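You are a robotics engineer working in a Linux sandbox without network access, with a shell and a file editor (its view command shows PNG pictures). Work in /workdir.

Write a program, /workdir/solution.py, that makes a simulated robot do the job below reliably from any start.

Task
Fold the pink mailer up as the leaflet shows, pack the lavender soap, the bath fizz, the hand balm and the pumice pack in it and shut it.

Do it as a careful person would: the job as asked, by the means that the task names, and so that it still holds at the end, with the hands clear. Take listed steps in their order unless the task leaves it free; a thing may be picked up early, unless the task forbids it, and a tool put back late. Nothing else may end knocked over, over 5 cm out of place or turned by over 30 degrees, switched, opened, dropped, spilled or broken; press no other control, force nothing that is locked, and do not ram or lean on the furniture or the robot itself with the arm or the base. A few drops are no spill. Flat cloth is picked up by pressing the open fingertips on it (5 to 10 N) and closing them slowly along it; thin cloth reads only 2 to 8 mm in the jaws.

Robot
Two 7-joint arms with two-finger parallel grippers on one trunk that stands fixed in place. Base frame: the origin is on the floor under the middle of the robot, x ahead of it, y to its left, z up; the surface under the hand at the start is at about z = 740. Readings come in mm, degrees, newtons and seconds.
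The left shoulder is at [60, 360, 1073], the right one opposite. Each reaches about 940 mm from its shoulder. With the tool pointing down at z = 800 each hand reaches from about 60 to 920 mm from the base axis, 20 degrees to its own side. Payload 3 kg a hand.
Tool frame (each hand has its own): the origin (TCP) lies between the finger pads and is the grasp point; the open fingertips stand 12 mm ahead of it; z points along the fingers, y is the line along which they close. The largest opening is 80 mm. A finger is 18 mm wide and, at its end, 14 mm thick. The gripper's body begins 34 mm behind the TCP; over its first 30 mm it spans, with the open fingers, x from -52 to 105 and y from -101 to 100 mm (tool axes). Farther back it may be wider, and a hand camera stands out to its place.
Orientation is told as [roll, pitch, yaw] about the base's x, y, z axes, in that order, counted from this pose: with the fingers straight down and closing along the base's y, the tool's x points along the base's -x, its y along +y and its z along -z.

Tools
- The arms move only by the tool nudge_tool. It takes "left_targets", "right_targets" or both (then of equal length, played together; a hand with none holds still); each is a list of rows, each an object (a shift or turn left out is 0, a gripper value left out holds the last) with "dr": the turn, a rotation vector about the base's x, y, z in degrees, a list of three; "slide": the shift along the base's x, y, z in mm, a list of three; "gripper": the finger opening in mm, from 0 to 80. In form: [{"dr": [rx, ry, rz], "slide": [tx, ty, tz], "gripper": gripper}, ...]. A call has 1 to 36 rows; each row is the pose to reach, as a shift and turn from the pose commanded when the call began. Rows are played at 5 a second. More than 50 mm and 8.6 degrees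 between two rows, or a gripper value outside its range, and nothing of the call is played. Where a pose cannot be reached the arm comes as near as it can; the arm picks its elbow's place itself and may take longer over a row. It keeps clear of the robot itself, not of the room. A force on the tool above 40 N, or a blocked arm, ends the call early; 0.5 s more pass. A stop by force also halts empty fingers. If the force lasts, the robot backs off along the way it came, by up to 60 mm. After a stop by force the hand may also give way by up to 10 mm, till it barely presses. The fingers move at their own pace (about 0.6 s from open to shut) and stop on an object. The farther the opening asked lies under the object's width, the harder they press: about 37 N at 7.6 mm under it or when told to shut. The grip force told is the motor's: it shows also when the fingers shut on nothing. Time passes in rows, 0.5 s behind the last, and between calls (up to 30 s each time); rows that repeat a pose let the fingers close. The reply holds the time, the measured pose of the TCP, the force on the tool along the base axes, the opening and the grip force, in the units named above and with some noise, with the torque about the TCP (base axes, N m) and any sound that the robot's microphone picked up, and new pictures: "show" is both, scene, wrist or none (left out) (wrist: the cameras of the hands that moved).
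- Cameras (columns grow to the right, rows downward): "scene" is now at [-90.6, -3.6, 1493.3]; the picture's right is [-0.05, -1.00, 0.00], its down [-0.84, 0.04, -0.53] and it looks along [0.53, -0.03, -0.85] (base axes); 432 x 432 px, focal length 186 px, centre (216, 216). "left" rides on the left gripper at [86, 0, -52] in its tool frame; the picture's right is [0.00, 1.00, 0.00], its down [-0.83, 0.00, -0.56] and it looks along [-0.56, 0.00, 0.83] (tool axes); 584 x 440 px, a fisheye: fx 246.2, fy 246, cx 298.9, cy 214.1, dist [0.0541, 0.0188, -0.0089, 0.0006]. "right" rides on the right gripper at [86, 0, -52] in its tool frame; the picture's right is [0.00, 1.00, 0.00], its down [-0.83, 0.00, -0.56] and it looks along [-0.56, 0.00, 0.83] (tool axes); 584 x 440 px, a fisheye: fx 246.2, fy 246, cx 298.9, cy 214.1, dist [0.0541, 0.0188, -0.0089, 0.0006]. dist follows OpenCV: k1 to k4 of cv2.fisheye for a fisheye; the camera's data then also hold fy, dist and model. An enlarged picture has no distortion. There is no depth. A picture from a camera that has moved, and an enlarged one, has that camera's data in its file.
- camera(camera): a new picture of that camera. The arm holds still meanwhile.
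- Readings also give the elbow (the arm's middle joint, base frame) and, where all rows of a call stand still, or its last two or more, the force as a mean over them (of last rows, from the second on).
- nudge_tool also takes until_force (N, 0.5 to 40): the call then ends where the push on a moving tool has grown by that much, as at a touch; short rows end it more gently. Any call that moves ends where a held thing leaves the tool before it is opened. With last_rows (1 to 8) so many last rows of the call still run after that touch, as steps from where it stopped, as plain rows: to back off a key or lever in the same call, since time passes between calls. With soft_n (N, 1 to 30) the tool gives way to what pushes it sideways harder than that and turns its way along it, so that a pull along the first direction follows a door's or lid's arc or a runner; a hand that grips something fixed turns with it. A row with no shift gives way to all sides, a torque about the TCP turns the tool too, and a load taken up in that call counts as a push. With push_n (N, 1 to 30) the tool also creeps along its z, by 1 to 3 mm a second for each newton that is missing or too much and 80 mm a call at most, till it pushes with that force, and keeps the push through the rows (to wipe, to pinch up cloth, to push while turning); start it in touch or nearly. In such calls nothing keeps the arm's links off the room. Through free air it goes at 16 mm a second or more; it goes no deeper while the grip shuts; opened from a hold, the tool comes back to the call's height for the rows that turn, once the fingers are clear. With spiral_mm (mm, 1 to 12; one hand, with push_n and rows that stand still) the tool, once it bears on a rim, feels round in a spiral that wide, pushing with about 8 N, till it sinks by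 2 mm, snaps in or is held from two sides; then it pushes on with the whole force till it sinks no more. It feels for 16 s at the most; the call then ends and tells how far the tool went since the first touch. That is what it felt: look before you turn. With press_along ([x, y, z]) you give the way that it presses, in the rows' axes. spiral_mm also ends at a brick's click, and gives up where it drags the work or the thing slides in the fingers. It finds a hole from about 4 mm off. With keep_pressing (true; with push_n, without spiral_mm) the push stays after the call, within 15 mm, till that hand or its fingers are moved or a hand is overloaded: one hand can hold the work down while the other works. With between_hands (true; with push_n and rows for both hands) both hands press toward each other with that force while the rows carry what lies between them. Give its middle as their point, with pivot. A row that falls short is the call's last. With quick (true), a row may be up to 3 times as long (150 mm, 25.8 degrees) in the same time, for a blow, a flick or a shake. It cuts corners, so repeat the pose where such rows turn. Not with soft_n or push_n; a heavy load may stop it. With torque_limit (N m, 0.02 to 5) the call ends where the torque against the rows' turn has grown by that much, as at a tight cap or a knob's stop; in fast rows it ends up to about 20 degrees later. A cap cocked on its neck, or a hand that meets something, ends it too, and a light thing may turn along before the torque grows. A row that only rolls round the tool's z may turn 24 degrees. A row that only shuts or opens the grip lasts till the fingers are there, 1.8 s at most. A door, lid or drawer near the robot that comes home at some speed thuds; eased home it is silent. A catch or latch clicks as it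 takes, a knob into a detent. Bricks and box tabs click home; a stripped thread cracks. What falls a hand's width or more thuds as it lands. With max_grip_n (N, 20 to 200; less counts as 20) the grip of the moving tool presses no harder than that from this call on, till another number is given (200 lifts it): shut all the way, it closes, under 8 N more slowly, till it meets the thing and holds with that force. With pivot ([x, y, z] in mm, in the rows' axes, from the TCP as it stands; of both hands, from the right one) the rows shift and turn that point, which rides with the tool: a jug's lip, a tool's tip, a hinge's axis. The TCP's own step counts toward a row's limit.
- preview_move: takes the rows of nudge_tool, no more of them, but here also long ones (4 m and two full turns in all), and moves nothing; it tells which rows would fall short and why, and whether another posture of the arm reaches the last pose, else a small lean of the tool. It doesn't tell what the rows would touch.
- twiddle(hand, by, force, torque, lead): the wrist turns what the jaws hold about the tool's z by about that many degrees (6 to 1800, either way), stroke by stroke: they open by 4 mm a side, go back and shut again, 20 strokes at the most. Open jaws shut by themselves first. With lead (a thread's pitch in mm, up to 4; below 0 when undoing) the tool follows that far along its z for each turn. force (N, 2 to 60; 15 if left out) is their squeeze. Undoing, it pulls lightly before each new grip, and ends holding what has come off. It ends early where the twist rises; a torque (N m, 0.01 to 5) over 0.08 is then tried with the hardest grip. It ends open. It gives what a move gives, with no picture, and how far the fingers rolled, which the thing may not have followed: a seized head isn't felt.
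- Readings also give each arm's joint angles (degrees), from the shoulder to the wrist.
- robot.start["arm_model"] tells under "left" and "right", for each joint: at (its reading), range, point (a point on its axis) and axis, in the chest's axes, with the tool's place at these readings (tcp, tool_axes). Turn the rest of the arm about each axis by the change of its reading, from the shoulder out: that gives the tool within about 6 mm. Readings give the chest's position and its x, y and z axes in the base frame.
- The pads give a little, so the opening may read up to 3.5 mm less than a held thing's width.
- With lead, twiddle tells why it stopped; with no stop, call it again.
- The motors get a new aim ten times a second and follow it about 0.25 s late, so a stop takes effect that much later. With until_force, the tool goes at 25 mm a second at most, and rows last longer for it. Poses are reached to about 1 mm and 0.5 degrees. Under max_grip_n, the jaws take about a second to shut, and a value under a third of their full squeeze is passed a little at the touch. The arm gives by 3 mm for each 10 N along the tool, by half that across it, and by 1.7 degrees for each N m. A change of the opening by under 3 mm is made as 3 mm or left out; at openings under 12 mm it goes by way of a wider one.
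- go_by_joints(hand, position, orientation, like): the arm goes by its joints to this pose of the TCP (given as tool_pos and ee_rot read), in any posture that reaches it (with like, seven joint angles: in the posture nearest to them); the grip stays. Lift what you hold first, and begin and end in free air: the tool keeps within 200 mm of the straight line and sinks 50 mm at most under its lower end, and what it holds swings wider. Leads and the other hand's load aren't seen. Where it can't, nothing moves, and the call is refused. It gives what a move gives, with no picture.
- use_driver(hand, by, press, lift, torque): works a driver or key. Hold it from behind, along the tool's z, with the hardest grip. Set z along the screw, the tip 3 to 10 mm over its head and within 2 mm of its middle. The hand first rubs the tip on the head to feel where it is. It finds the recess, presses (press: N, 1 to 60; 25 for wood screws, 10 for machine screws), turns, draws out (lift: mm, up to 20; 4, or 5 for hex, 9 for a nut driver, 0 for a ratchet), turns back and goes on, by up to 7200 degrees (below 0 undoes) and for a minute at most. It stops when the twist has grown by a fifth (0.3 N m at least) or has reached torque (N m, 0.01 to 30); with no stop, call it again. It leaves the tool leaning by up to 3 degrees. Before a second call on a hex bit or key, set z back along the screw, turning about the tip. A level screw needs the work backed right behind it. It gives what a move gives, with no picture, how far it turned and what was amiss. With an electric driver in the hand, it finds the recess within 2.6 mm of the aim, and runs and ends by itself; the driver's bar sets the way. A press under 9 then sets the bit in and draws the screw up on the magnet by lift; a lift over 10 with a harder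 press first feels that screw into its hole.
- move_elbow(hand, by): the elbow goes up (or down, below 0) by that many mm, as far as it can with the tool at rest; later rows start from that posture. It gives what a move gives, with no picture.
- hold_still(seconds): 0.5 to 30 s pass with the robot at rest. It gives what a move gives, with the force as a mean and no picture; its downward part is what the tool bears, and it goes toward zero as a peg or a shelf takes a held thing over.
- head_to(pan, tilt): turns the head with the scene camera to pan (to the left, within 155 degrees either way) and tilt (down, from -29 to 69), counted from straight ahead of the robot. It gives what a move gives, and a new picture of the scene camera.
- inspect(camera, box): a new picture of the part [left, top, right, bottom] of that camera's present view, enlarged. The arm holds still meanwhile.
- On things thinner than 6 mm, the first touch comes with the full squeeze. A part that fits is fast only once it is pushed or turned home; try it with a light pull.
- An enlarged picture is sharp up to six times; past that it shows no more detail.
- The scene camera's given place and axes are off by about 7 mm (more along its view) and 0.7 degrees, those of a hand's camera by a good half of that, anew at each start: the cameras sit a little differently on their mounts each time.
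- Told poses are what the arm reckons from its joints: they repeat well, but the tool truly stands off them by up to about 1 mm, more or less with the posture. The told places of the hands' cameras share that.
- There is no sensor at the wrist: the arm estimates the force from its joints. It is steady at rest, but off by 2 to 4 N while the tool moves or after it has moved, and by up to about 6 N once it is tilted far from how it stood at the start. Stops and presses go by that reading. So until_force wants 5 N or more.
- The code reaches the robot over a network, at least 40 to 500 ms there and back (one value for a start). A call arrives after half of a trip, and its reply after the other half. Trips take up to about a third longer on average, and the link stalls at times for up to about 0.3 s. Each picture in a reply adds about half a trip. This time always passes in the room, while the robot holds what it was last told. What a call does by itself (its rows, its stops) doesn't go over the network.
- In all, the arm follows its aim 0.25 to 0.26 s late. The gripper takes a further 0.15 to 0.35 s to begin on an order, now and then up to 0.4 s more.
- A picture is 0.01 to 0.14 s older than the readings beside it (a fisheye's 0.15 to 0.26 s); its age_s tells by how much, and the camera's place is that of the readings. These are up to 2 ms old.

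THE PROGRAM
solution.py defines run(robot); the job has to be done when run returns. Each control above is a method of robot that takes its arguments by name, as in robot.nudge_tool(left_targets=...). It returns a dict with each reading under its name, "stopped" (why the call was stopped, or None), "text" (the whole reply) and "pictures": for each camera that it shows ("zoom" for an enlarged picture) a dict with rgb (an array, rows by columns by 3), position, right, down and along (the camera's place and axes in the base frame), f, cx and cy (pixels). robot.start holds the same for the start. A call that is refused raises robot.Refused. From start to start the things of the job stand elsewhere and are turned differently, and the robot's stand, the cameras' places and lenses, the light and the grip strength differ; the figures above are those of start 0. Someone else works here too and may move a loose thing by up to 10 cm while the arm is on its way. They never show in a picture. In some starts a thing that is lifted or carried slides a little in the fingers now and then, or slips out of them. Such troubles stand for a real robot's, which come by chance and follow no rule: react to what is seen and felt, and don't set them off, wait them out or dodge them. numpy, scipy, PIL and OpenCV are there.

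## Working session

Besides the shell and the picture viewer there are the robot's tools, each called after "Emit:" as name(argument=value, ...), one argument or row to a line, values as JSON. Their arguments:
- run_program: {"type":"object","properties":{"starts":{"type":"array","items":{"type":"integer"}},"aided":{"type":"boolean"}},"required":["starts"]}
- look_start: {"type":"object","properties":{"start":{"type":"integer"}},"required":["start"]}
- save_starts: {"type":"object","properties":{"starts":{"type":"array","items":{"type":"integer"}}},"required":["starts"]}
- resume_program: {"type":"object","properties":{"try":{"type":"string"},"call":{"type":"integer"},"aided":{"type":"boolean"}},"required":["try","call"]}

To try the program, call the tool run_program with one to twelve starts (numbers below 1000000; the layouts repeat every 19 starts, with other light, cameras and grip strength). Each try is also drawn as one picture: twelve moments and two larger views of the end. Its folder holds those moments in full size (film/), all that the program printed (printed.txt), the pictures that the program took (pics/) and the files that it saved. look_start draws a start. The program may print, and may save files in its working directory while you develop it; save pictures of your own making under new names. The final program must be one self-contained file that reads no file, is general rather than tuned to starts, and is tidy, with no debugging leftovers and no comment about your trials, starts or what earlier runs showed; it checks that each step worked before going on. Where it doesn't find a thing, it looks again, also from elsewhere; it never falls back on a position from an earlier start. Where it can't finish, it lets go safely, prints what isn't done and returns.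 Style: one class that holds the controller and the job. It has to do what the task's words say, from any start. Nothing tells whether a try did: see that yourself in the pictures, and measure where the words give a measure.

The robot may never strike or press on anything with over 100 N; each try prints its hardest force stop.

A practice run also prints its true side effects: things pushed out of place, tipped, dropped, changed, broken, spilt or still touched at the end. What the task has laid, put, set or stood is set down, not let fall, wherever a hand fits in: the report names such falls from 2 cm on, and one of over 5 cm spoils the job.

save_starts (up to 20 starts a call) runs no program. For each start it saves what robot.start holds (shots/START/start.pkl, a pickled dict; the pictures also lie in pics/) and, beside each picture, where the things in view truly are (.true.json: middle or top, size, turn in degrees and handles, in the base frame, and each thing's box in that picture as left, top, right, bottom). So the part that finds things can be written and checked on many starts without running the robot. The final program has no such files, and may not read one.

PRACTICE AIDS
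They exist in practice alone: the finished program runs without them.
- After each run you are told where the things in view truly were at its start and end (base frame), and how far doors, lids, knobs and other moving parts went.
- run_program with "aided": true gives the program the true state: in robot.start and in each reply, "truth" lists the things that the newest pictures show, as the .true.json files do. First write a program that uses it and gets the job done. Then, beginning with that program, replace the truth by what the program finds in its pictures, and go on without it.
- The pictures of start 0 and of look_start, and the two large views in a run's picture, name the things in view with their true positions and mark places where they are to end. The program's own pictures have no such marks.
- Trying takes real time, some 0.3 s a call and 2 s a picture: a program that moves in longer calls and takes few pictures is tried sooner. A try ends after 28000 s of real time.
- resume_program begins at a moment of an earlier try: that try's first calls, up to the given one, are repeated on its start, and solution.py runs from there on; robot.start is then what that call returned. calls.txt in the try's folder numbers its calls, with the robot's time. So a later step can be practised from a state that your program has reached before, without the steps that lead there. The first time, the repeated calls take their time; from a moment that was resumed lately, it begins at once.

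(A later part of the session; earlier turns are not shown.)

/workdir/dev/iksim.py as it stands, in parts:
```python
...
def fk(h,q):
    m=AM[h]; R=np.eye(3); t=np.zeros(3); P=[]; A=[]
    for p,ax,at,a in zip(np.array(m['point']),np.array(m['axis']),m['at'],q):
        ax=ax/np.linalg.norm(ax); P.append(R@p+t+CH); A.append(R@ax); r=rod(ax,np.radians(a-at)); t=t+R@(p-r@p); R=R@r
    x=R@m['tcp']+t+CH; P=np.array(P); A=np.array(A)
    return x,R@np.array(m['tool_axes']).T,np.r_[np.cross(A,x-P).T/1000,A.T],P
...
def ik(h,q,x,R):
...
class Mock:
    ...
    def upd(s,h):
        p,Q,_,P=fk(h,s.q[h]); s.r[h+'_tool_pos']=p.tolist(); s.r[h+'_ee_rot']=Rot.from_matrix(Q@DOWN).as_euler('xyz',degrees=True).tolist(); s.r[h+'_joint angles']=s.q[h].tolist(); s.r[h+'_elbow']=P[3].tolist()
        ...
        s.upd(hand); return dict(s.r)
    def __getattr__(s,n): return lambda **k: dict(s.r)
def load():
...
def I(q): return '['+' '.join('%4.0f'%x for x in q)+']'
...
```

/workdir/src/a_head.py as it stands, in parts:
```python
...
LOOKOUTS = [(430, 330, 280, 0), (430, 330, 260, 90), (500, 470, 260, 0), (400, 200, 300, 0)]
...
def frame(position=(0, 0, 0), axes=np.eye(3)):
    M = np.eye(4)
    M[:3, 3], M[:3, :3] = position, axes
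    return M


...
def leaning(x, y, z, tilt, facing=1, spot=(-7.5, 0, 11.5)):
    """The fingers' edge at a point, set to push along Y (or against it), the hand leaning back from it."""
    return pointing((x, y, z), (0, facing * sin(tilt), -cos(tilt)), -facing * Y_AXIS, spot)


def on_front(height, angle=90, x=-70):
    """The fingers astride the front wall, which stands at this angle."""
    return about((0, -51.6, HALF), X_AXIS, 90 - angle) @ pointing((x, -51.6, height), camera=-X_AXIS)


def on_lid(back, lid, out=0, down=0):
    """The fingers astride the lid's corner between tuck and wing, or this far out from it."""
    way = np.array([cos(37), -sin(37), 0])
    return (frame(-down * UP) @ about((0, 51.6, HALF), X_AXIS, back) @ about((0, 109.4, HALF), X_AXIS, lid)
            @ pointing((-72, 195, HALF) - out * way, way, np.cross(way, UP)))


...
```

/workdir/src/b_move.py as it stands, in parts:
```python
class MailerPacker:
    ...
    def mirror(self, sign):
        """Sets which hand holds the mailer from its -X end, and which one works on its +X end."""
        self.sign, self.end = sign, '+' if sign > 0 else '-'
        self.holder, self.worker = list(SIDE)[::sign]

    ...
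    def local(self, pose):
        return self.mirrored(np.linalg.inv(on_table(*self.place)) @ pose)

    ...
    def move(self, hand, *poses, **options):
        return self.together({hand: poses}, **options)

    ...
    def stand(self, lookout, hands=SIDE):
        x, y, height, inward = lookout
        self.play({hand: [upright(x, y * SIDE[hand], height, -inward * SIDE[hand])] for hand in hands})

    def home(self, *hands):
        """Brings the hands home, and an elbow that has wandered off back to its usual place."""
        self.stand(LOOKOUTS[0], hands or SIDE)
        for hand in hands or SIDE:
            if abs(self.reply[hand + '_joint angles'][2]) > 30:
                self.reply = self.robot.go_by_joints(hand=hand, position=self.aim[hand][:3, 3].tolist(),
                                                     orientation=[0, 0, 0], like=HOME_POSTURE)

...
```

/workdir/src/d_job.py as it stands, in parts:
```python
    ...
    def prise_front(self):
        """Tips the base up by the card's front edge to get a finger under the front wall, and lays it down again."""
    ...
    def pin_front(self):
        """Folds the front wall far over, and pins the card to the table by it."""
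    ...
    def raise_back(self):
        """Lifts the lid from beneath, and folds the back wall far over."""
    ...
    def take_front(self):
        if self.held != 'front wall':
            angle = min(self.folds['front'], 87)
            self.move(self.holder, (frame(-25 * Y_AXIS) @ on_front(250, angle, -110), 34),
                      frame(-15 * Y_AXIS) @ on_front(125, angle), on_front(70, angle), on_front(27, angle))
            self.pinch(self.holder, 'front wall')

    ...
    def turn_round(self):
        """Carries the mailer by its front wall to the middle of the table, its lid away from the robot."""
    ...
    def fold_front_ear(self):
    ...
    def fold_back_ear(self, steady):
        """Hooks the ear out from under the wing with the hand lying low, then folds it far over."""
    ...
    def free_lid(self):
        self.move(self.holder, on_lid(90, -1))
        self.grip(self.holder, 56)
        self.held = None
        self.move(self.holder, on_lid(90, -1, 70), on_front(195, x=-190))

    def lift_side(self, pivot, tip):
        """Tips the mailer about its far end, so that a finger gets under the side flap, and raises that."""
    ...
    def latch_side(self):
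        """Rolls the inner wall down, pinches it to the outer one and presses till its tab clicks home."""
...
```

```bash
cd /workdir; cat > dev/ik2.py <<'EOF'
import sys; sys.path.insert(0,'dev')
from iksim import *
G,C=load(); globals().update({k:G[k] for k in('leaning','on_lid','on_front','frame','UP','pointing')})
np.set_printoptions(precision=0,suppress=True,linewidth=200)
def path(s,m,h):
    q0=m.q[h]; q1=np.array([5,-29,0,153,0,55,5.]); pts=[]
    for t in np.linspace(0,1,7):
        p,Q,_,P=fk(h,q0+(q1-q0)*t); pts.append(G['moved'](s.local(frame(p,Q)),(0,0,12)).round())
    print('   ',h,I(q0),*pts)
for place,sign in(((478,-67,-2),1),((437,67,-179),-1),((400,67,-179),-1),((574,60,-179),-1),((455,-70,0),1)):
    print(place); m=Mock(); s=C(m); s.place=np.array(place,float); s.mirror(sign)
    try:
        s.prise_front(); s.pin_front(); s.raise_back()
    except RuntimeError as e: print(e)
    s.move(s.worker,*map(s.behind_front, range(140, 69, -10)),leaning(-28,-110,100,20)); path(s,m,s.worker)
    s.move(s.worker,leaning(-28,-150,130,20)); path(s,m,s.worker)
    s.move(s.worker,leaning(-28,-170,170,20)); path(s,m,s.worker)
    path(s,m,s.holder)
for x in (470,520):
  for sign in (1,-1):
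    m=Mock(); s=C(m); s.place=np.array([x,0,-90.]); s.mirror(sign); s.folds=dict(front=85,back=78,lid=0)
    s.take_front(); s.fold_front_ear(); s.fold_back_ear(s.steady_lid); s.lift_side(143,15); s.clicks=1; s.latch_side()
    s.move(s.holder,on_lid(90,-1),on_lid(90,-1,70)); path(s,m,s.holder)
    s.move(s.holder,on_front(195,x=-190)); path(s,m,s.holder); path(s,m,s.worker)
    s.stand(G['LOOKOUTS'][0]); print(I(m.q['left']),I(m.q['right']))
EOF
python3 dev/ik2.py
```

```text
(478, -67, -2)
    right [ -57   23   70  156  -11   11  -66] [ -28. -117.   97.] [ -35. -169.   77.] [ -31. -216.   89.] [ -23. -250.  126.] [ -18. -269.  177.] [ -21. -274.  233.] [ -35. -270.  286.]
    right [ -82   23   89  158  -12   19  -70] [ -28. -157.  127.] [ -51. -199.   85.] [ -55. -244.   83.] [ -46. -276.  114.] [ -33. -289.  166.] [ -28. -285.  227.] [ -35. -270.  286.]
    right [-101   28  106  158  -15   27  -69] [ -28. -177.  167.] [ -64. -205.  102.] [ -78. -249.   80.] [ -70. -285.  101.] [ -50. -300.  152.] [ -35. -292.  219.] [ -35. -270.  286.]
    left [  34    7  -13  146   64   34 -128] [-15. 226. 116.] [-16. 235. 151.] [-20. 252. 183.] [-27. 276. 212.] [-35. 306. 238.] [-45. 343. 262.] [-58. 385. 286.]
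(437, 67, -179)
    left [ -67   27   75  161  -35   11  -49] [ -28. -117.   97.] [ -34. -178.   61.] [ -26. -236.   66.] [ -10. -275.  103.] [   5. -292.  160.] [   9. -287.  223.] [   2. -268.  286.]
    left [ -90   32   92  163  -36   21  -53] [ -28. -157.  127.] [ -57. -202.   68.] [ -62. -257.   56.] [ -45. -298.   84.] [ -20. -312.  141.] [  -1. -299.  213.] [   2. -268.  286.]
    left [-105   39  105  163  -36   32  -54] [ -28. -177.  167.] [ -73. -201.   88.] [ -92. -251.   55.] [ -78. -298.   71.] [ -44. -317.  125.] [ -12. -304.  202.] [   2. -268.  286.]
    right [  45    1  -22  154   68   30 -129] [-15. 226. 116.] [ -8. 230. 148.] [ -4. 243. 179.] [ -2. 266. 208.] [ -2. 298. 234.] [ -5. 338. 260.] [-10. 386. 286.]
(400, 67, -179)
    left [ -75   35   77  163  -61   16  -29] [ -28. -117.   97.] [ -36. -184.   45.] [ -25. -252.   42.] [  -0. -299.   79.] [  25. -315.  141.] [  40. -302.  213.] [  39. -268.  286.]
    left [ -96   42   92  167  -57   27  -38] [ -28. -157.  127.] [ -66. -201.   56.] [ -75. -264.   33.] [ -51. -315.   58.] [ -11. -332.  118.] [  24. -312.  198.] [  39. -268.  286.]
    left [-108   51  103  168  -51   39  -43] [ -28. -177.  167.] [ -84. -193.   80.] [-111. -248.   39.] [ -92. -305.   48.] [ -42. -331.  101.] [  11. -314.  185.] [  39. -268.  286.]
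    right [  59   -4  -33  160   70   27 -130] [-15. 226. 116.] [ -1. 224. 147.] [ 10. 235. 178.] [ 19. 257. 207.] [ 25. 290. 233.] [ 28. 334. 259.] [ 27. 387. 286.]
(574, 60, -179)
    left [ -15   20   33  137   23   22  -94] [ -28. -117.   97.] [ -37. -148.  126.] [ -48. -178.  159.] [ -63. -207.  194.] [ -83. -233.  228.] [-107. -257.  260.] [-135. -278.  286.]
    left [ -20   13   34  139   26   28  -99] [ -28. -157.  127.] [ -40. -181.  150.] [ -54. -203.  178.] [ -70. -224.  207.] [ -89. -244.  237.] [-111. -262.  263.] [-135. -278.  286.]
    left [ -23    6   35  139   29   35 -102] [ -28. -177.  167.] [ -43. -196.  184.] [ -59. -215.  205.] [ -76. -233.  227.] [ -94. -249.  249.] [-114. -264.  269.] [-135. -278.  286.]
    right [  18   17   -3  131   55   38 -122] [-15. 226. 116.] [-30. 242. 157.] [-49. 262. 192.] [-72. 286. 222.] [-96. 314. 247.] [-121.  344.  268.] [-147.  377.  286.]
(455, -70, 0)
    right [ -63   25   74  159  -19   12  -62] [ -28. -117.   97.] [ -37. -172.   69.] [ -33. -223.   78.] [ -22. -259.  114.] [ -12. -276.  168.] [ -11. -276.  228.] [ -21. -265.  286.]
    right [ -87   27   92  161  -21   20  -65] [ -28. -157.  127.] [ -55. -199.   77.] [ -61. -247.   70.] [ -49. -283.  100.] [ -31. -296.  154.] [ -19. -288.  220.] [ -21. -265.  286.]
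    right [-103   33  106  161  -23   30  -65] [ -28. -177.  167.] [ -68. -201.   95.] [ -86. -247.   69.] [ -76. -287.   87.] [ -50. -304.  140.] [ -28. -294.  212.] [ -21. -265.  286.]
    left [  42    3  -18  152   68   31 -128] [-15. 226. 116.] [-10. 231. 149.] [ -8. 246. 181.] [ -8. 270. 210.] [-10. 302. 236.] [-14. 342. 260.] [-21. 389. 286.]
    left [  14    8   -1  137   75   54 -134] [-128.   54.  187.] [-153.   34.  207.] [-183.   16.  223.] [-216.    0.  239.] [-252.  -14.  253.] [-289.  -26.  268.] [-327.  -36.  286.]
    left [  13  -15   13  155    5   39  -68] [-190.  -52.  195.] [-212.  -44.  210.] [-235.  -38.  226.] [-258.  -34.  241.] [-281.  -33.  256.] [-304.  -33.  271.] [-327.  -36.  286.]
    right [ -24   16   55  143  -26   30   49] [100. -25. 110.] [161. -11. 119.] [215.  -3. 145.] [258.  -1. 179.] [291.  -6. 217.] [314. -19. 254.] [327. -36. 286.]
[ -10  -30   14  153    9   56   -2] [ -32  -35   36  153   23   59  -18]
    right [  14    8   -1  137   75   54 -134] [-128.   54.  187.] [-153.   34.  207.] [-183.   16.  223.] [-216.    0.  239.] [-252.  -14.  253.] [-289.  -26.  269.] [-327.  -36.  286.]
    right [  13  -15   13  155    5   39  -68] [-190.  -52.  195.] [-212.  -44.  210.] [-235.  -38.  226.] [-258.  -34.  241.] [-281.  -32.  256.] [-304.  -33.  271.] [-327.  -36.  286.]
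    left [ -24   16   55  143  -26   30   49] [100. -25. 110.] [161. -11. 119.] [214.  -3. 145.] [258.  -1. 179.] [291.  -6. 217.] [314. -19. 254.] [327. -36. 286.]
[ -32  -35   36  153   23   59  -18] [ -10  -30   14  153    9   56   -2]
    left [   5   15    7  128   71   54 -131] [-128.   54.  187.] [-156.   28.  208.] [-187.    2.  226.] [-221.  -22.  243.] [-256.  -45.  258.] [-292.  -67.  272.] [-327.  -86.  286.]
    left [  12   -7   10  147    2   40  -69] [-190.  -52.  195.] [-215.  -52.  212.] [-240.  -54.  229.] [-264.  -59.  244.] [-286.  -66.  259.] [-308.  -75.  273.] [-327.  -86.  286.]
    right [  -8   18   37  136  -20   32   45] [100. -25. 110.] [156. -18. 134.] [205. -19. 165.] [248. -26. 199.] [283. -41. 232.] [310. -62. 261.] [327. -86. 286.]
[  -6  -29   11  153    6   56   -0] [ -20  -31   24  153   15   57   -7]
    right [   5   15    7  128   71   54 -131] [-128.   54.  187.] [-156.   28.  208.] [-187.    2.  226.] [-221.  -22.  243.] [-256.  -45.  258.] [-292.  -66.  272.] [-327.  -86.  286.]
    right [  12   -7   10  147    2   40  -69] [-190.  -52.  195.] [-215.  -52.  212.] [-240.  -54.  229.] [-264.  -59.  244.] [-286.  -66.  259.] [-307.  -75.  273.] [-327.  -86.  286.]
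    left [  -8   18   37  136  -20   32   45] [100. -25. 110.] [156. -18. 134.] [205. -19. 166.] [248. -26. 199.] [283. -41. 232.] [310. -62. 261.] [327. -86. 286.]
[ -20  -31   24  153   15   57   -7] [  -6  -29   11  153    6   56   -0]
```

```bash
cd /workdir; python3 - <<'EOF'
import sys; sys.path.insert(0,'dev')
from iksim import *
np.set_printoptions(precision=0,suppress=True,linewidth=200)
for h,q in (('left',[-131,35,138,151,-26,61,23]),('left',[-32,48,52,133,17,7,-98]),('left',[-49,47,49,156,-41,-6,-57]),('left',[-110,34,112,157,-36,43,-40]),('right',[128,-48,-100,132,136,-32,-208]),('right',[91,44,-42,125,100,40,-120]),('left',[5,-29,0,153,0,55,5])):
    p,Q,_,P=fk(h,q); print(h,q,'j3',P[2],'elbow',P[3],'wrist',P[5],'tcp',p)
EOF
python3 -c "
import json,glob
for n in (13,16,0):
    f=glob.glob('/workdir/shots/%d/pics/*scene*.true.json'%n)[0]; t=json.load(open(f)); t=t if isinstance(t,list) else t.get('truth',t.get('things'))
    print(n,[(x['name'],x.get('centre'),x.get('size')) for x in t if 'mailer ' not in x['name']])
"; ls runs/069_start13/film
```

```text
left [-131, 35, 138, 151, -26, 61, 23] j3 [ -59.  497. 1332.] elbow [  16.  495. 1367.] wrist [ 361.  362. 1235.] tcp [ 434.  324. 1025.]
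left [-32, 48, 52, 133, 17, 7, -98] j3 [ 259.  484. 1285.] elbow [ 323.  447. 1247.] wrist [454. 216. 958.] tcp [543. 100. 787.]
left [-49, 47, 49, 156, -41, -6, -57] j3 [ 212.  534. 1289.] elbow [ 283.  521. 1249.] wrist [331. 310. 922.] tcp [406. 146. 787.]
left [-110, 34, 112, 157, -36, 43, -40] j3 [  -0.  526. 1335.] elbow [  81.  528. 1352.] wrist [ 363.  365. 1133.] tcp [434. 289. 934.]
right [128, -48, -100, 132, 136, -32, -208] j3 [ 205. -545. 1285.] elbow [ 275. -503. 1274.] wrist [ 474. -213. 1099.] tcp [ 430. -181.  881.]
right [91, 44, -42, 125, 100, 40, -120] j3 [  56. -141. 1300.] elbow [ 111.  -95. 1258.] wrist [351.  -4. 961.] tcp [425.  47. 755.]
left [5, -29, 0, 153, 0, 55, 5] j3 [ -92.  373. 1349.] elbow [ -20.  367. 1390.] wrist [ 343.  335. 1243.] tcp [ 434.  327. 1038.]
13 [('pink mailer', [586.0, 15.0, 741.0], [196.0, 103.0, 3.0]), ('lavender soap', [518.0, 279.0, 749.0], [70.0, 44.0, 18.0]), ('bath fizz', [675.0, 409.0, 749.0], [62.0, 40.0, 18.0]), ('hand balm', [583.0, -277.0, 749.0], [72.0, 30.0, 18.0]), ('pumice pack', [576.0, -360.0, 749.0], [60.0, 36.0, 18.0])]
16 [('pink mailer', [491.0, -85.0, 741.0], [196.0, 103.0, 3.0]), ('lavender soap', [367.0, 335.0, 749.0], [70.0, 44.0, 18.0]), ('bath fizz', [636.0, 137.0, 749.0], [62.0, 40.0, 18.0]), ('hand balm', [341.0, -428.0, 749.0], [72.0, 30.0, 18.0]), ('pumice pack', [483.0, -463.0, 749.0], [60.0, 36.0, 18.0])]
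0 [('pink mailer', [569.0, 51.0, 741.0], [196.0, 103.0, 3.0]), ('lavender soap', [646.0, 360.0, 749.0], [70.0, 44.0, 18.0]), ('bath fizz', [756.0, 259.0, 749.0], [62.0, 40.0, 18.0]), ('hand balm', [773.0, -296.0, 749.0], [72.0, 30.0, 18.0]), ('pumice pack', [549.0, -321.0, 749.0], [60.0, 36.0, 18.0])]
00_0s.png
01_11s.png
02_21s.png
03_40s.png
04_57s.png
05_68s.png
06_87s.png
07_98s.png
08_122s.png
09_146s.png
10_162s.png
11_182s.png
```

View /workdir/runs/069_start13/film.png

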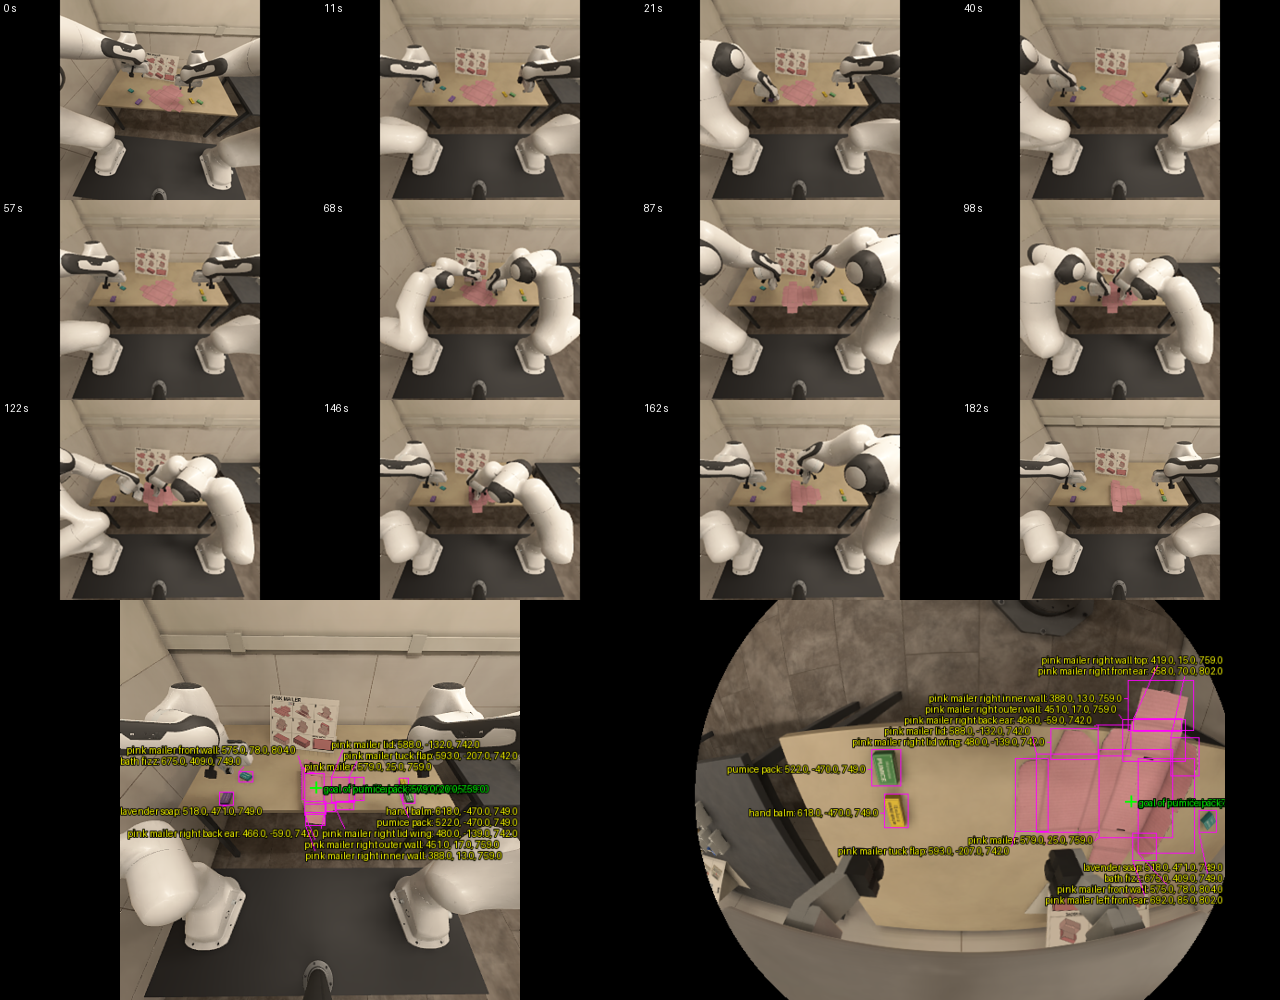

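```bash
cd /workdir; python3 - <<'EOF'
import re
s=open('dev/iksim.py').read()
s=s.replace("    def __getattr__(s,n): return lambda **k: dict(s.r)","""    def move_elbow(s,hand,by):
        x,R,_,P=fk(hand,s.q[hand]); z0=P[3][2]
        for _ in range(300):
            q=s.q[hand]; _,_,J,P=fk(hand,q); n=np.linalg.svd(J)[2][-1]; best=max((ik(hand,q+k*n,x,R) for k in(1,-1)),key=lambda q:fk(hand,q)[3][3][2])
            if fk(hand,best)[3][3][2]<=P[3][2] or P[3][2]>z0+by: break
            s.q[hand]=best
        s.upd(hand); return dict(s.r)
    def __getattr__(s,n): return lambda **k: dict(s.r)""")
open('dev/iksim.py','w').write(s)
EOF
cat > dev/ik2.py <<'EOF'
import sys; sys.path.insert(0,'dev')
from iksim import *
G,C=load(); globals().update({k:G[k] for k in('leaning','on_lid','on_front','frame','UP','pointing','LOOKOUTS')})
np.set_printoptions(precision=0,suppress=True,linewidth=200)
import copy
for place,sign in(((478,-67,-2),1),((437,67,-179),-1),((400,67,-179),-1),((574,60,-179),-1),((455,-70,0),1)):
    print(place); m=Mock(); s=C(m); s.place=np.array(place,float); s.mirror(sign); s.edge=300; s.room=lambda p:np.array([50.])
    try:
        s.prise_front(); s.pin_front(); s.raise_back()
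    except RuntimeError as e: print(e)
    s.move(s.worker,*map(s.behind_front, range(140, 69, -10)),leaning(-28,-110,100,20)); h=s.worker; q=m.q[h].copy(); aim=dict(s.aim)
    for way,el in (((100,-150,140,10),0),((100,-150,140,10),1),((100,-130,140,0),1),((60,-130,120,0),1),((110,-110,140,0),1)):
        m.q[h]=q.copy(); s.aim=dict(aim); m.upd(h); s.move(h,leaning(*way)); a=I(m.q[h])
        if el: m.move_elbow(h,300)
        b=I(m.q[h]); s.stand(LOOKOUTS[0],[h]); print(way,el,a,b,I(m.q[h]))
    s.home(); s.folds=dict(front=85,back=78,lid=0); m.trace=[]
    s.turn_round(); s.fold_front_ear(); s.fold_back_ear(s.steady_lid); s.lift_side(143,15); s.clicks=1; s.latch_side(); s.free_lid(); s.stand(LOOKOUTS[0]); hh=s.holder
    print('holder',[(t[0],round(t[3 if hh=='left' else 4][2])) for t in m.trace if hh[0] in t[2]])
EOF
python3 dev/ik2.py; grep -h -A1 "NOTE" runs/069_start{1,6,7}/log.txt | grep -B1 " q " | cut -c1-100 | head -30
```

```text
(478, -67, -2)
(100, -150, 140, 10) 0 [ -44   23   56  133  -17   33  -64] [ -44   23   56  133  -17   33  -64] [ -50  -45   51  151   37   66  -25]
(100, -150, 140, 10) 1 [ -44   23   56  133  -17   33  -64] [  11   13    3  133   17   33  -88] [   2  -29    3  153    2   55    3]
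(100, -130, 140, 0) 1 [ -31   21   48  129  -25   39  -53] [  17   14   -0  130    0   36  -71] [   7  -29   -2  153   -1   55    6]
(60, -130, 120, 0) 1 [ -31   18   48  137  -25   34  -52] [  19   12   -0  138    0   31  -69] [   7  -29   -2  153   -1   55    6]
(110, -110, 140, 0) 1 [ -27   23   46  125  -26   41  -51] [  19   16    0  126   -0   37  -69] [   8  -29   -4  153   -2   55    6]
holder [('take_front', 22), ('take_front', 22), ('turn_round', 37), ('free_front', 37), ('free_front', 58), ('take_lid', 49), ('take_lid', 49), ('steady_lid', 55), ('lift_side', 57), ('lift_side', 55), ('free_lid', 57), ('free_lid', 57), ('free_lid', 67), ('<module>', 56)]
(437, 67, -179)
(100, -150, 140, 10) 0 [ -61   29   72  139  -32   34  -54] [ -61   29   72  139  -32   34  -54] [-133   37  139  152  -27   61   26]
(100, -150, 140, 10) 1 [ -61   29   72  139  -32   34  -54] [  11    8    4  140   18   31  -89] [  -2  -29    6  153    4   55    2]
(100, -130, 140, 0) 1 [ -49   23   66  135  -34   40  -46] [  19    9    0  137   -0   34  -70] [   6  -29   -1  153   -1   55    5]
(60, -130, 120, 0) 1 [ -50   20   67  143  -35   34  -44] [  21    7   -0  145    0   28  -69] [   6  -29   -1  153   -1   55    5]
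(110, -110, 140, 0) 1 [ -43   25   62  132  -35   41  -44] [  21   11    0  134   -0   35  -68] [   7  -29   -3  153   -2   55    6]
holder [('take_front', 24), ('take_front', 24), ('turn_round', 37), ('free_front', 37), ('free_front', 59), ('take_lid', 49), ('take_lid', 49), ('steady_lid', 55), ('lift_side', 58), ('lift_side', 55), ('free_lid', 57), ('free_lid', 57), ('free_lid', 68), ('<module>', 57)]
(400, 67, -179)
(100, -150, 140, 10) 0 [ -73   39   82  144  -49   39  -41] [ -73   39   82  144  -49   39  -41] [-126   42  133  152  -33   64   31]
(100, -150, 140, 10) 1 [ -73   39   82  144  -49   39  -41] [   7    3    9  147   19   28  -89] [  -9  -29   13  153    8   56   -2]
(100, -130, 140, 0) 1 [ -63   33   80  140  -49   45  -35] [  20    4   -0  144    0   32  -69] [   5  -29   -0  153   -0   55    5]
(60, -130, 120, 0) 1 [ -65   30   81  147  -51   40  -31] [  23    2   -0  151    0   27  -67] [   5  -29   -0  153   -0   55    5]
(110, -110, 140, 0) 1 [ -57   33   77  137  -48   46  -33] [  22    7   -0  141    0   33  -67] [   7  -29   -2  153   -1   55    6]
holder [('take_front', 25), ('take_front', 25), ('turn_round', 37), ('free_front', 37), ('free_front', 59), ('take_lid', 49), ('take_lid', 49), ('steady_lid', 55), ('lift_side', 57), ('lift_side', 55), ('free_lid', 57), ('free_lid', 57), ('free_lid', 68), ('<module>', 57)]
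(574, 60, -179)
(100, -150, 140, 10) 0 [  -6   27   18  112    2   40  -80] [  -6   27   18  112    2   40  -80] [ -10  -30   14  153    8   56   -2]
(100, -150, 140, 10) 1 [  -6   27   18  112    2   40  -80] [  10   26    2  111   14   41  -88] [   7  -29   -3  153   -2   55    6]
(100, -130, 140, 0) 1 [   4   28   13  108   -8   45  -68] [  16   27   -0  108    0   44  -74] [  10  -29   -6  153   -3   55    7]
(60, -130, 120, 0) 1 [   4   25   12  117   -8   39  -67] [  17   24   -0  117    0   38  -73] [  10  -29   -5  153   -3   55    7]
(110, -110, 140, 0) 1 [   6   30   12  104   -9   46  -67] [  17   30   -0  104    0   46  -72] [  12  -29   -7  153   -4   55    8]
holder [('take_front', 19), ('take_front', 19), ('turn_round', 35), ('free_front', 35), ('free_front', 56), ('take_lid', 46), ('take_lid', 46), ('steady_lid', 52), ('lift_side', 54), ('lift_side', 52), ('free_lid', 54), ('free_lid', 54), ('free_lid', 65), ('<module>', 55)]
(455, -70, 0)
(100, -150, 140, 10) 0 [ -52   24   63  136  -22   33  -62] [ -52   24   63  136  -22   33  -62] [-137   36  143  152  -24   60   24]
(100, -150, 140, 10) 1 [ -52   24   63  136  -22   33  -62] [  12   11    3  136   17   32  -90] [   0  -29    4  153    2   55    3]
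(100, -130, 140, 0) 1 [ -39   21   56  132  -28   39  -52] [  18   12   -0  133    0   35  -72] [   6  -29   -2  153   -1   55    5]
(60, -130, 120, 0) 1 [ -39   18   56  140  -27   33  -51] [  19    9    0  141   -0   30  -71] [   6  -29   -1  153   -1   55    5]
(110, -110, 140, 0) 1 [ -34   23   53  129  -29   40  -50] [  20   14    0  130   -0   36  -70] [   8  -29   -3  153   -2   55    6]
holder [('take_front', 23), ('take_front', 23), ('turn_round', 37), ('free_front', 37), ('free_front', 59), ('take_lid', 49), ('take_lid', 49), ('steady_lid', 55), ('lift_side', 58), ('lift_side', 55), ('free_lid', 57), ('free_lid', 57), ('free_lid', 68), ('<module>', 57)]
153 t288 latch_side:1065 L[87 -10 21.9] F[-1 2 0] w27 box[1 -1 1 -0] in-=58 to-=97 fr=86 NOTE stoppe
    q [-9 32 36 136 -48 25 68] [-56 59 71 143 -15 6 -78]
```

```bash
cd /workdir; for n in 0 1 6 8 9 14; do echo "--- $n"; grep -E "latch_side|FAILED" runs/069_start$n/log.txt | sed -e 's/latch_side://' -e 's/box\[[^]]*\]//' -e 's/NOTE.*heard: click/CLICK/' -e 's/NOTE stopped.*/STOP/' | cut -c1-110 | awk '{$1="";$2="";print}' | head -$([ $n = 8 ] && echo 24 || echo 16); done
```

```text
--- 0
  1065 L[85 -8 41.6] F[0 -2 -0] w27 to-=95 in-=41 fe-=93 li=8 fr=85 STOP
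  1065 R[-72 46 142.8] F[-2 1 2] w3 to-=95 in-=40 fe-=93 li=8 fr=85
  1065 L[86 -10 22.3] F[-1 -1 1] w27 in-=59 to-=98 li=8 fr=86
  1066 L[95 -10 18.7] F[3 -3 5] w9 in-=107 to-=74 li=7 fr=85
  1069 L[94 -10 15.6] F[4 -6 23] w10 in-=97 to-=84 li=6 fr=88 CLICK
  1070 L[95 -10 15.8] F[1 -1 -0] w16 in-=95 to-=84 li=6 fr=88
  1071 L[93 -10 14.6] F[3 -3 14] w16 li=6 fr=88
  1075 L[100 -25 109.4] F[-0 -1 -1] w30 li=6
  1065 R[87 -10 22.9] F[-2 -0 4] w27 in+=55 to+=99 fr=88
  1066 R[95 -9 19.4] F[1 -1 5] w9 in+=109 to+=72 fr=87
  1069 R[95 -9 16.2] F[3 -3 26] w10 in+=98 to+=82 fr=87 CLICK
  1070 R[95 -9 16.4] F[-0 -1 2] w16 in+=97 to+=83 fr=88
  1071 R[94 -8 14.6] F[0 1 14] w16 fr=88
  1075 R[100 -24 110.6] F[-0 1 -0] w30 fr=89 wi+=4
--- 1
  1065 L[88 -10 22.1] F[-0 1 4] w27 in-=65 li=9 fr=84
  1066 L[95 -10 18.3] F[1 2 2] w9 in-=111 to-=70 li=9 fr=84
  1069 L[95 -10 16.4] F[6 -4 23] w9 in-=98 to-=82 li=7 fr=87 CLICK
  1070 L[95 -10 16.4] F[1 -2 2] w16 in-=97 to-=82 li=7 fr=88
  1071 L[95 -9 14.8] F[0 -2 12] w16 li=6 fr=88
  1075 L[100 -25 109.9] F[1 -1 -0] w30 li=6
  1065 R[88 -11 22.4] F[-3 -1 1] w27 in+=58 to+=99 fr=88
  1066 R[95 -10 19.8] F[-5 -0 4] w9 in+=111 to+=70 fr=87
  1069 R[94 -10 16.8] F[-0 -4 25] w9 in+=97 to+=84 fr=87 CLICK
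  1070 R[94 -10 16.9] F[-1 1 -0] w16 in+=95 to+=84 fr=89
  1071 R[94 -8 14.8] F[-1 1 12] w16 fr=88
  1075 R[100 -25 110.0] F[-1 -0 -0] w30 fr=89
--- 6
  1065 L[87 -10 23.0] F[-2 -0 2] w26 in-=61 to-=95 li=4 fr=85
  1066 L[96 -9 18.9] F[2 -3 8] w9 in-=110 to-=70 li=3 fr=85
  1069 L[95 -9 15.7] F[4 -5 22] w10 in-=97 to-=84 li=3 fr=88 CLICK
  1070 L[96 -9 15.6] F[-1 -0 0] w16 in-=95 to-=84 li=3 fr=88
  1071 L[94 -10 14.7] F[0 -6 14] w16 li=3 fr=88
  1075 L[100 -25 110.4] F[-1 -1 -0] w30 li=3
  1065 R[88 -10 23.2] F[-1 0 2] w27 in+=57 to+=99 fr=88
  1066 R[95 -9 19.9] F[-2 1 3] w9 in+=110 to+=70 fr=87
  1069 R[95 -9 16.0] F[1 -3 23] w9 in+=97 to+=83 fr=88 CLICK
  1070 R[95 -9 16.2] F[1 1 0] w16 in+=96 to+=83 fr=88
  1071 R[95 -8 14.7] F[1 2 14] w16 fr=88
  1075 R[101 -25 110.0] F[0 1 -0] w30 fr=89
--- 8
  1065 R[87 -10 22.9] F[-2 2 4] w27 in+=69 li=3 fr=84
  1066 R[94 -10 18.2] F[-3 0 2] w9 in+=110 to+=70 li=3 fr=84
  1069 R[94 -10 16.8] F[2 -6 28] w9 in+=110 to+=70 li=3 fr=84
  1070 R[93 -10 17.6] F[-2 -1 2] w17 in+=105 to+=70 li=3 fr=84
  1071 R[93 -9 17.1] F[-2 -2 21] w16 in+=104 to+=71 li=3 fr=84
  1074 R[94 -10 18.0] F[-4 -1 2] w9 in+=111 to+=69 li=3 fr=84
  1069 R[94 -9 17.1] F[3 -8 33] w9 in+=111 to+=70 li=3 fr=84
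  1070 R[94 -9 17.7] F[-1 -1 1] w17 in+=105 to+=70 li=3 fr=84
  1071 R[93 -9 17.1] F[-1 -3 22] w16 in+=105 to+=71 li=3 fr=84
  1074 R[94 -10 18.1] F[-3 0 2] w9 in+=111 to+=69 li=3 fr=84
  1069 R[94 -9 17.1] F[5 -9 33] w9 in+=110 to+=70 li=3 fr=84
  1070 R[94 -9 17.4] F[-1 -2 2] w16 in+=106 to+=70 li=3 fr=84
  1071 R[94 -9 17.1] F[-1 -4 24] w16 in+=105 to+=70 li=3 fr=84
  1074 R[94 -10 17.9] F[-3 -2 2] w9 in+=111 to+=69 li=3 fr=84
  1069 R[94 -9 17.1] F[3 -6 34] w9 in+=110 to+=70 li=3 fr=84
  1070 R[94 -10 17.4] F[-1 -1 2] w17 in+=105 to+=70 li=3 fr=84
  1071 R[94 -9 17.0] F[2 -3 23] w17 in+=104 to+=71 li=3 fr=84
  1074 R[94 -10 17.9] F[-3 0 2] w9 in+=111 to+=69 li=3 fr=84
  1075 R[101 -25 110.2] F[0 0 2] w30 in+=66 to+=50 fe+=83 ou+=51
  fold up the first side RuntimeError('the side has sprung open')
  1065 R[81 -8 58.5] F[1 -0 6] w48 in+=56 fe+=97 to+=63 be+=86 ou+=52 li=4 fr=84 STOP
  1065 L[-72 46 144.4] F[-2 2 2] w3 in+=57 fe+=95 to+=62 be+=86 ou+=51 li=4 fr=84
  1065 R[82 -7 59.2] F[1 -1 8] w40 in+=58 to+=60 be+=86 ou+=53 li=4 fr=85 STOP
  1065 L[-72 46 144.3] F[1 2 2] w3 in+=58 to+=60 be+=86 ou+=52 li=4 fr=85
--- 9
  1065 L[87 -10 23.1] F[-1 2 2] w25 in-=61 to-=97 li=4 fr=85
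  1066 L[95 -9 18.4] F[-1 3 2] w9 in-=108 to-=73 li=3 fr=85
  1069 L[95 -9 16.4] F[3 -3 23] w9 in-=97 to-=83 li=3 fr=88 CLICK
  1070 L[95 -9 16.4] F[0 0 0] w16 in-=96 to-=83 li=3 fr=88
  1071 L[94 -8 15.3] F[1 -1 14] w16 li=3 fr=88
  1075 L[100 -25 110.8] F[1 1 -1] w30 li=3
  1065 R[87 -10 22.2] F[0 -2 4] w27 in+=56 to+=99 fr=88 STOP
  1065 L[-70 -54 27.5] F[1 0 2] w3 in+=56 to+=99 fr=88
  1065 R[87 -11 22.3] F[-1 -2 2] w27 in+=56 to+=99 fr=88
  1066 R[95 -9 19.2] F[1 -2 10] w9 in+=110 to+=70 fr=87
  1069 R[95 -9 16.3] F[4 -5 26] w9 in+=98 to+=82 fr=88 CLICK
  1070 R[95 -9 16.5] F[1 -1 3] w16 in+=96 to+=83 fr=88
  1071 R[94 -8 14.8] F[1 1 17] w16 fr=88
  1075 R[101 -25 110.0] F[2 -1 1] w30 fr=89
--- 14
  1065 R[88 -9 22.3] F[-1 1 3] w27 in+=68 li=8 wi+=4 fr=83 STOP
  1065 L[-72 46 142.8] F[0 -3 1] w3 in+=68 li=8 wi+=4 fr=83
  1065 R[87 -9 22.5] F[-1 1 4] w27 in+=68 li=8 wi+=4 fr=83
  1066 R[95 -10 17.3] F[-3 0 2] w9 in+=111 to+=69 li=7 wi+=4 fr=83
  1069 R[95 -9 16.2] F[2 -6 26] w10 in+=102 to+=78 li=7 wi+=4 fr=83
  1070 R[95 -9 16.1] F[-1 -2 2] w16 in+=100 to+=80 li=7 wi+=4 fr=83
  1071 R[93 -9 14.8] F[-2 -3 14] w16 li=6 wi+=4 fr=83 CLICK
  1075 R[100 -25 110.1] F[-1 -2 -0] w30 wi+=4 li=5
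  1065 L[87 -10 22.3] F[-1 -0 3] w27 in-=58 to-=99 fr=88
  1066 L[94 -9 19.0] F[-2 -0 4] w9 in-=103 to-=77 fr=88
  1069 L[94 -9 15.7] F[1 -3 22] w10 in-=98 to-=83 fr=88 CLICK
  1070 L[94 -9 15.9] F[1 0 1] w16 in-=96 to-=83 fr=88
  1071 L[94 -8 14.8] F[-0 -3 15] w16 fr=88
  1075 L[101 -25 109.8] F[2 1 1] w30 fr=89
```

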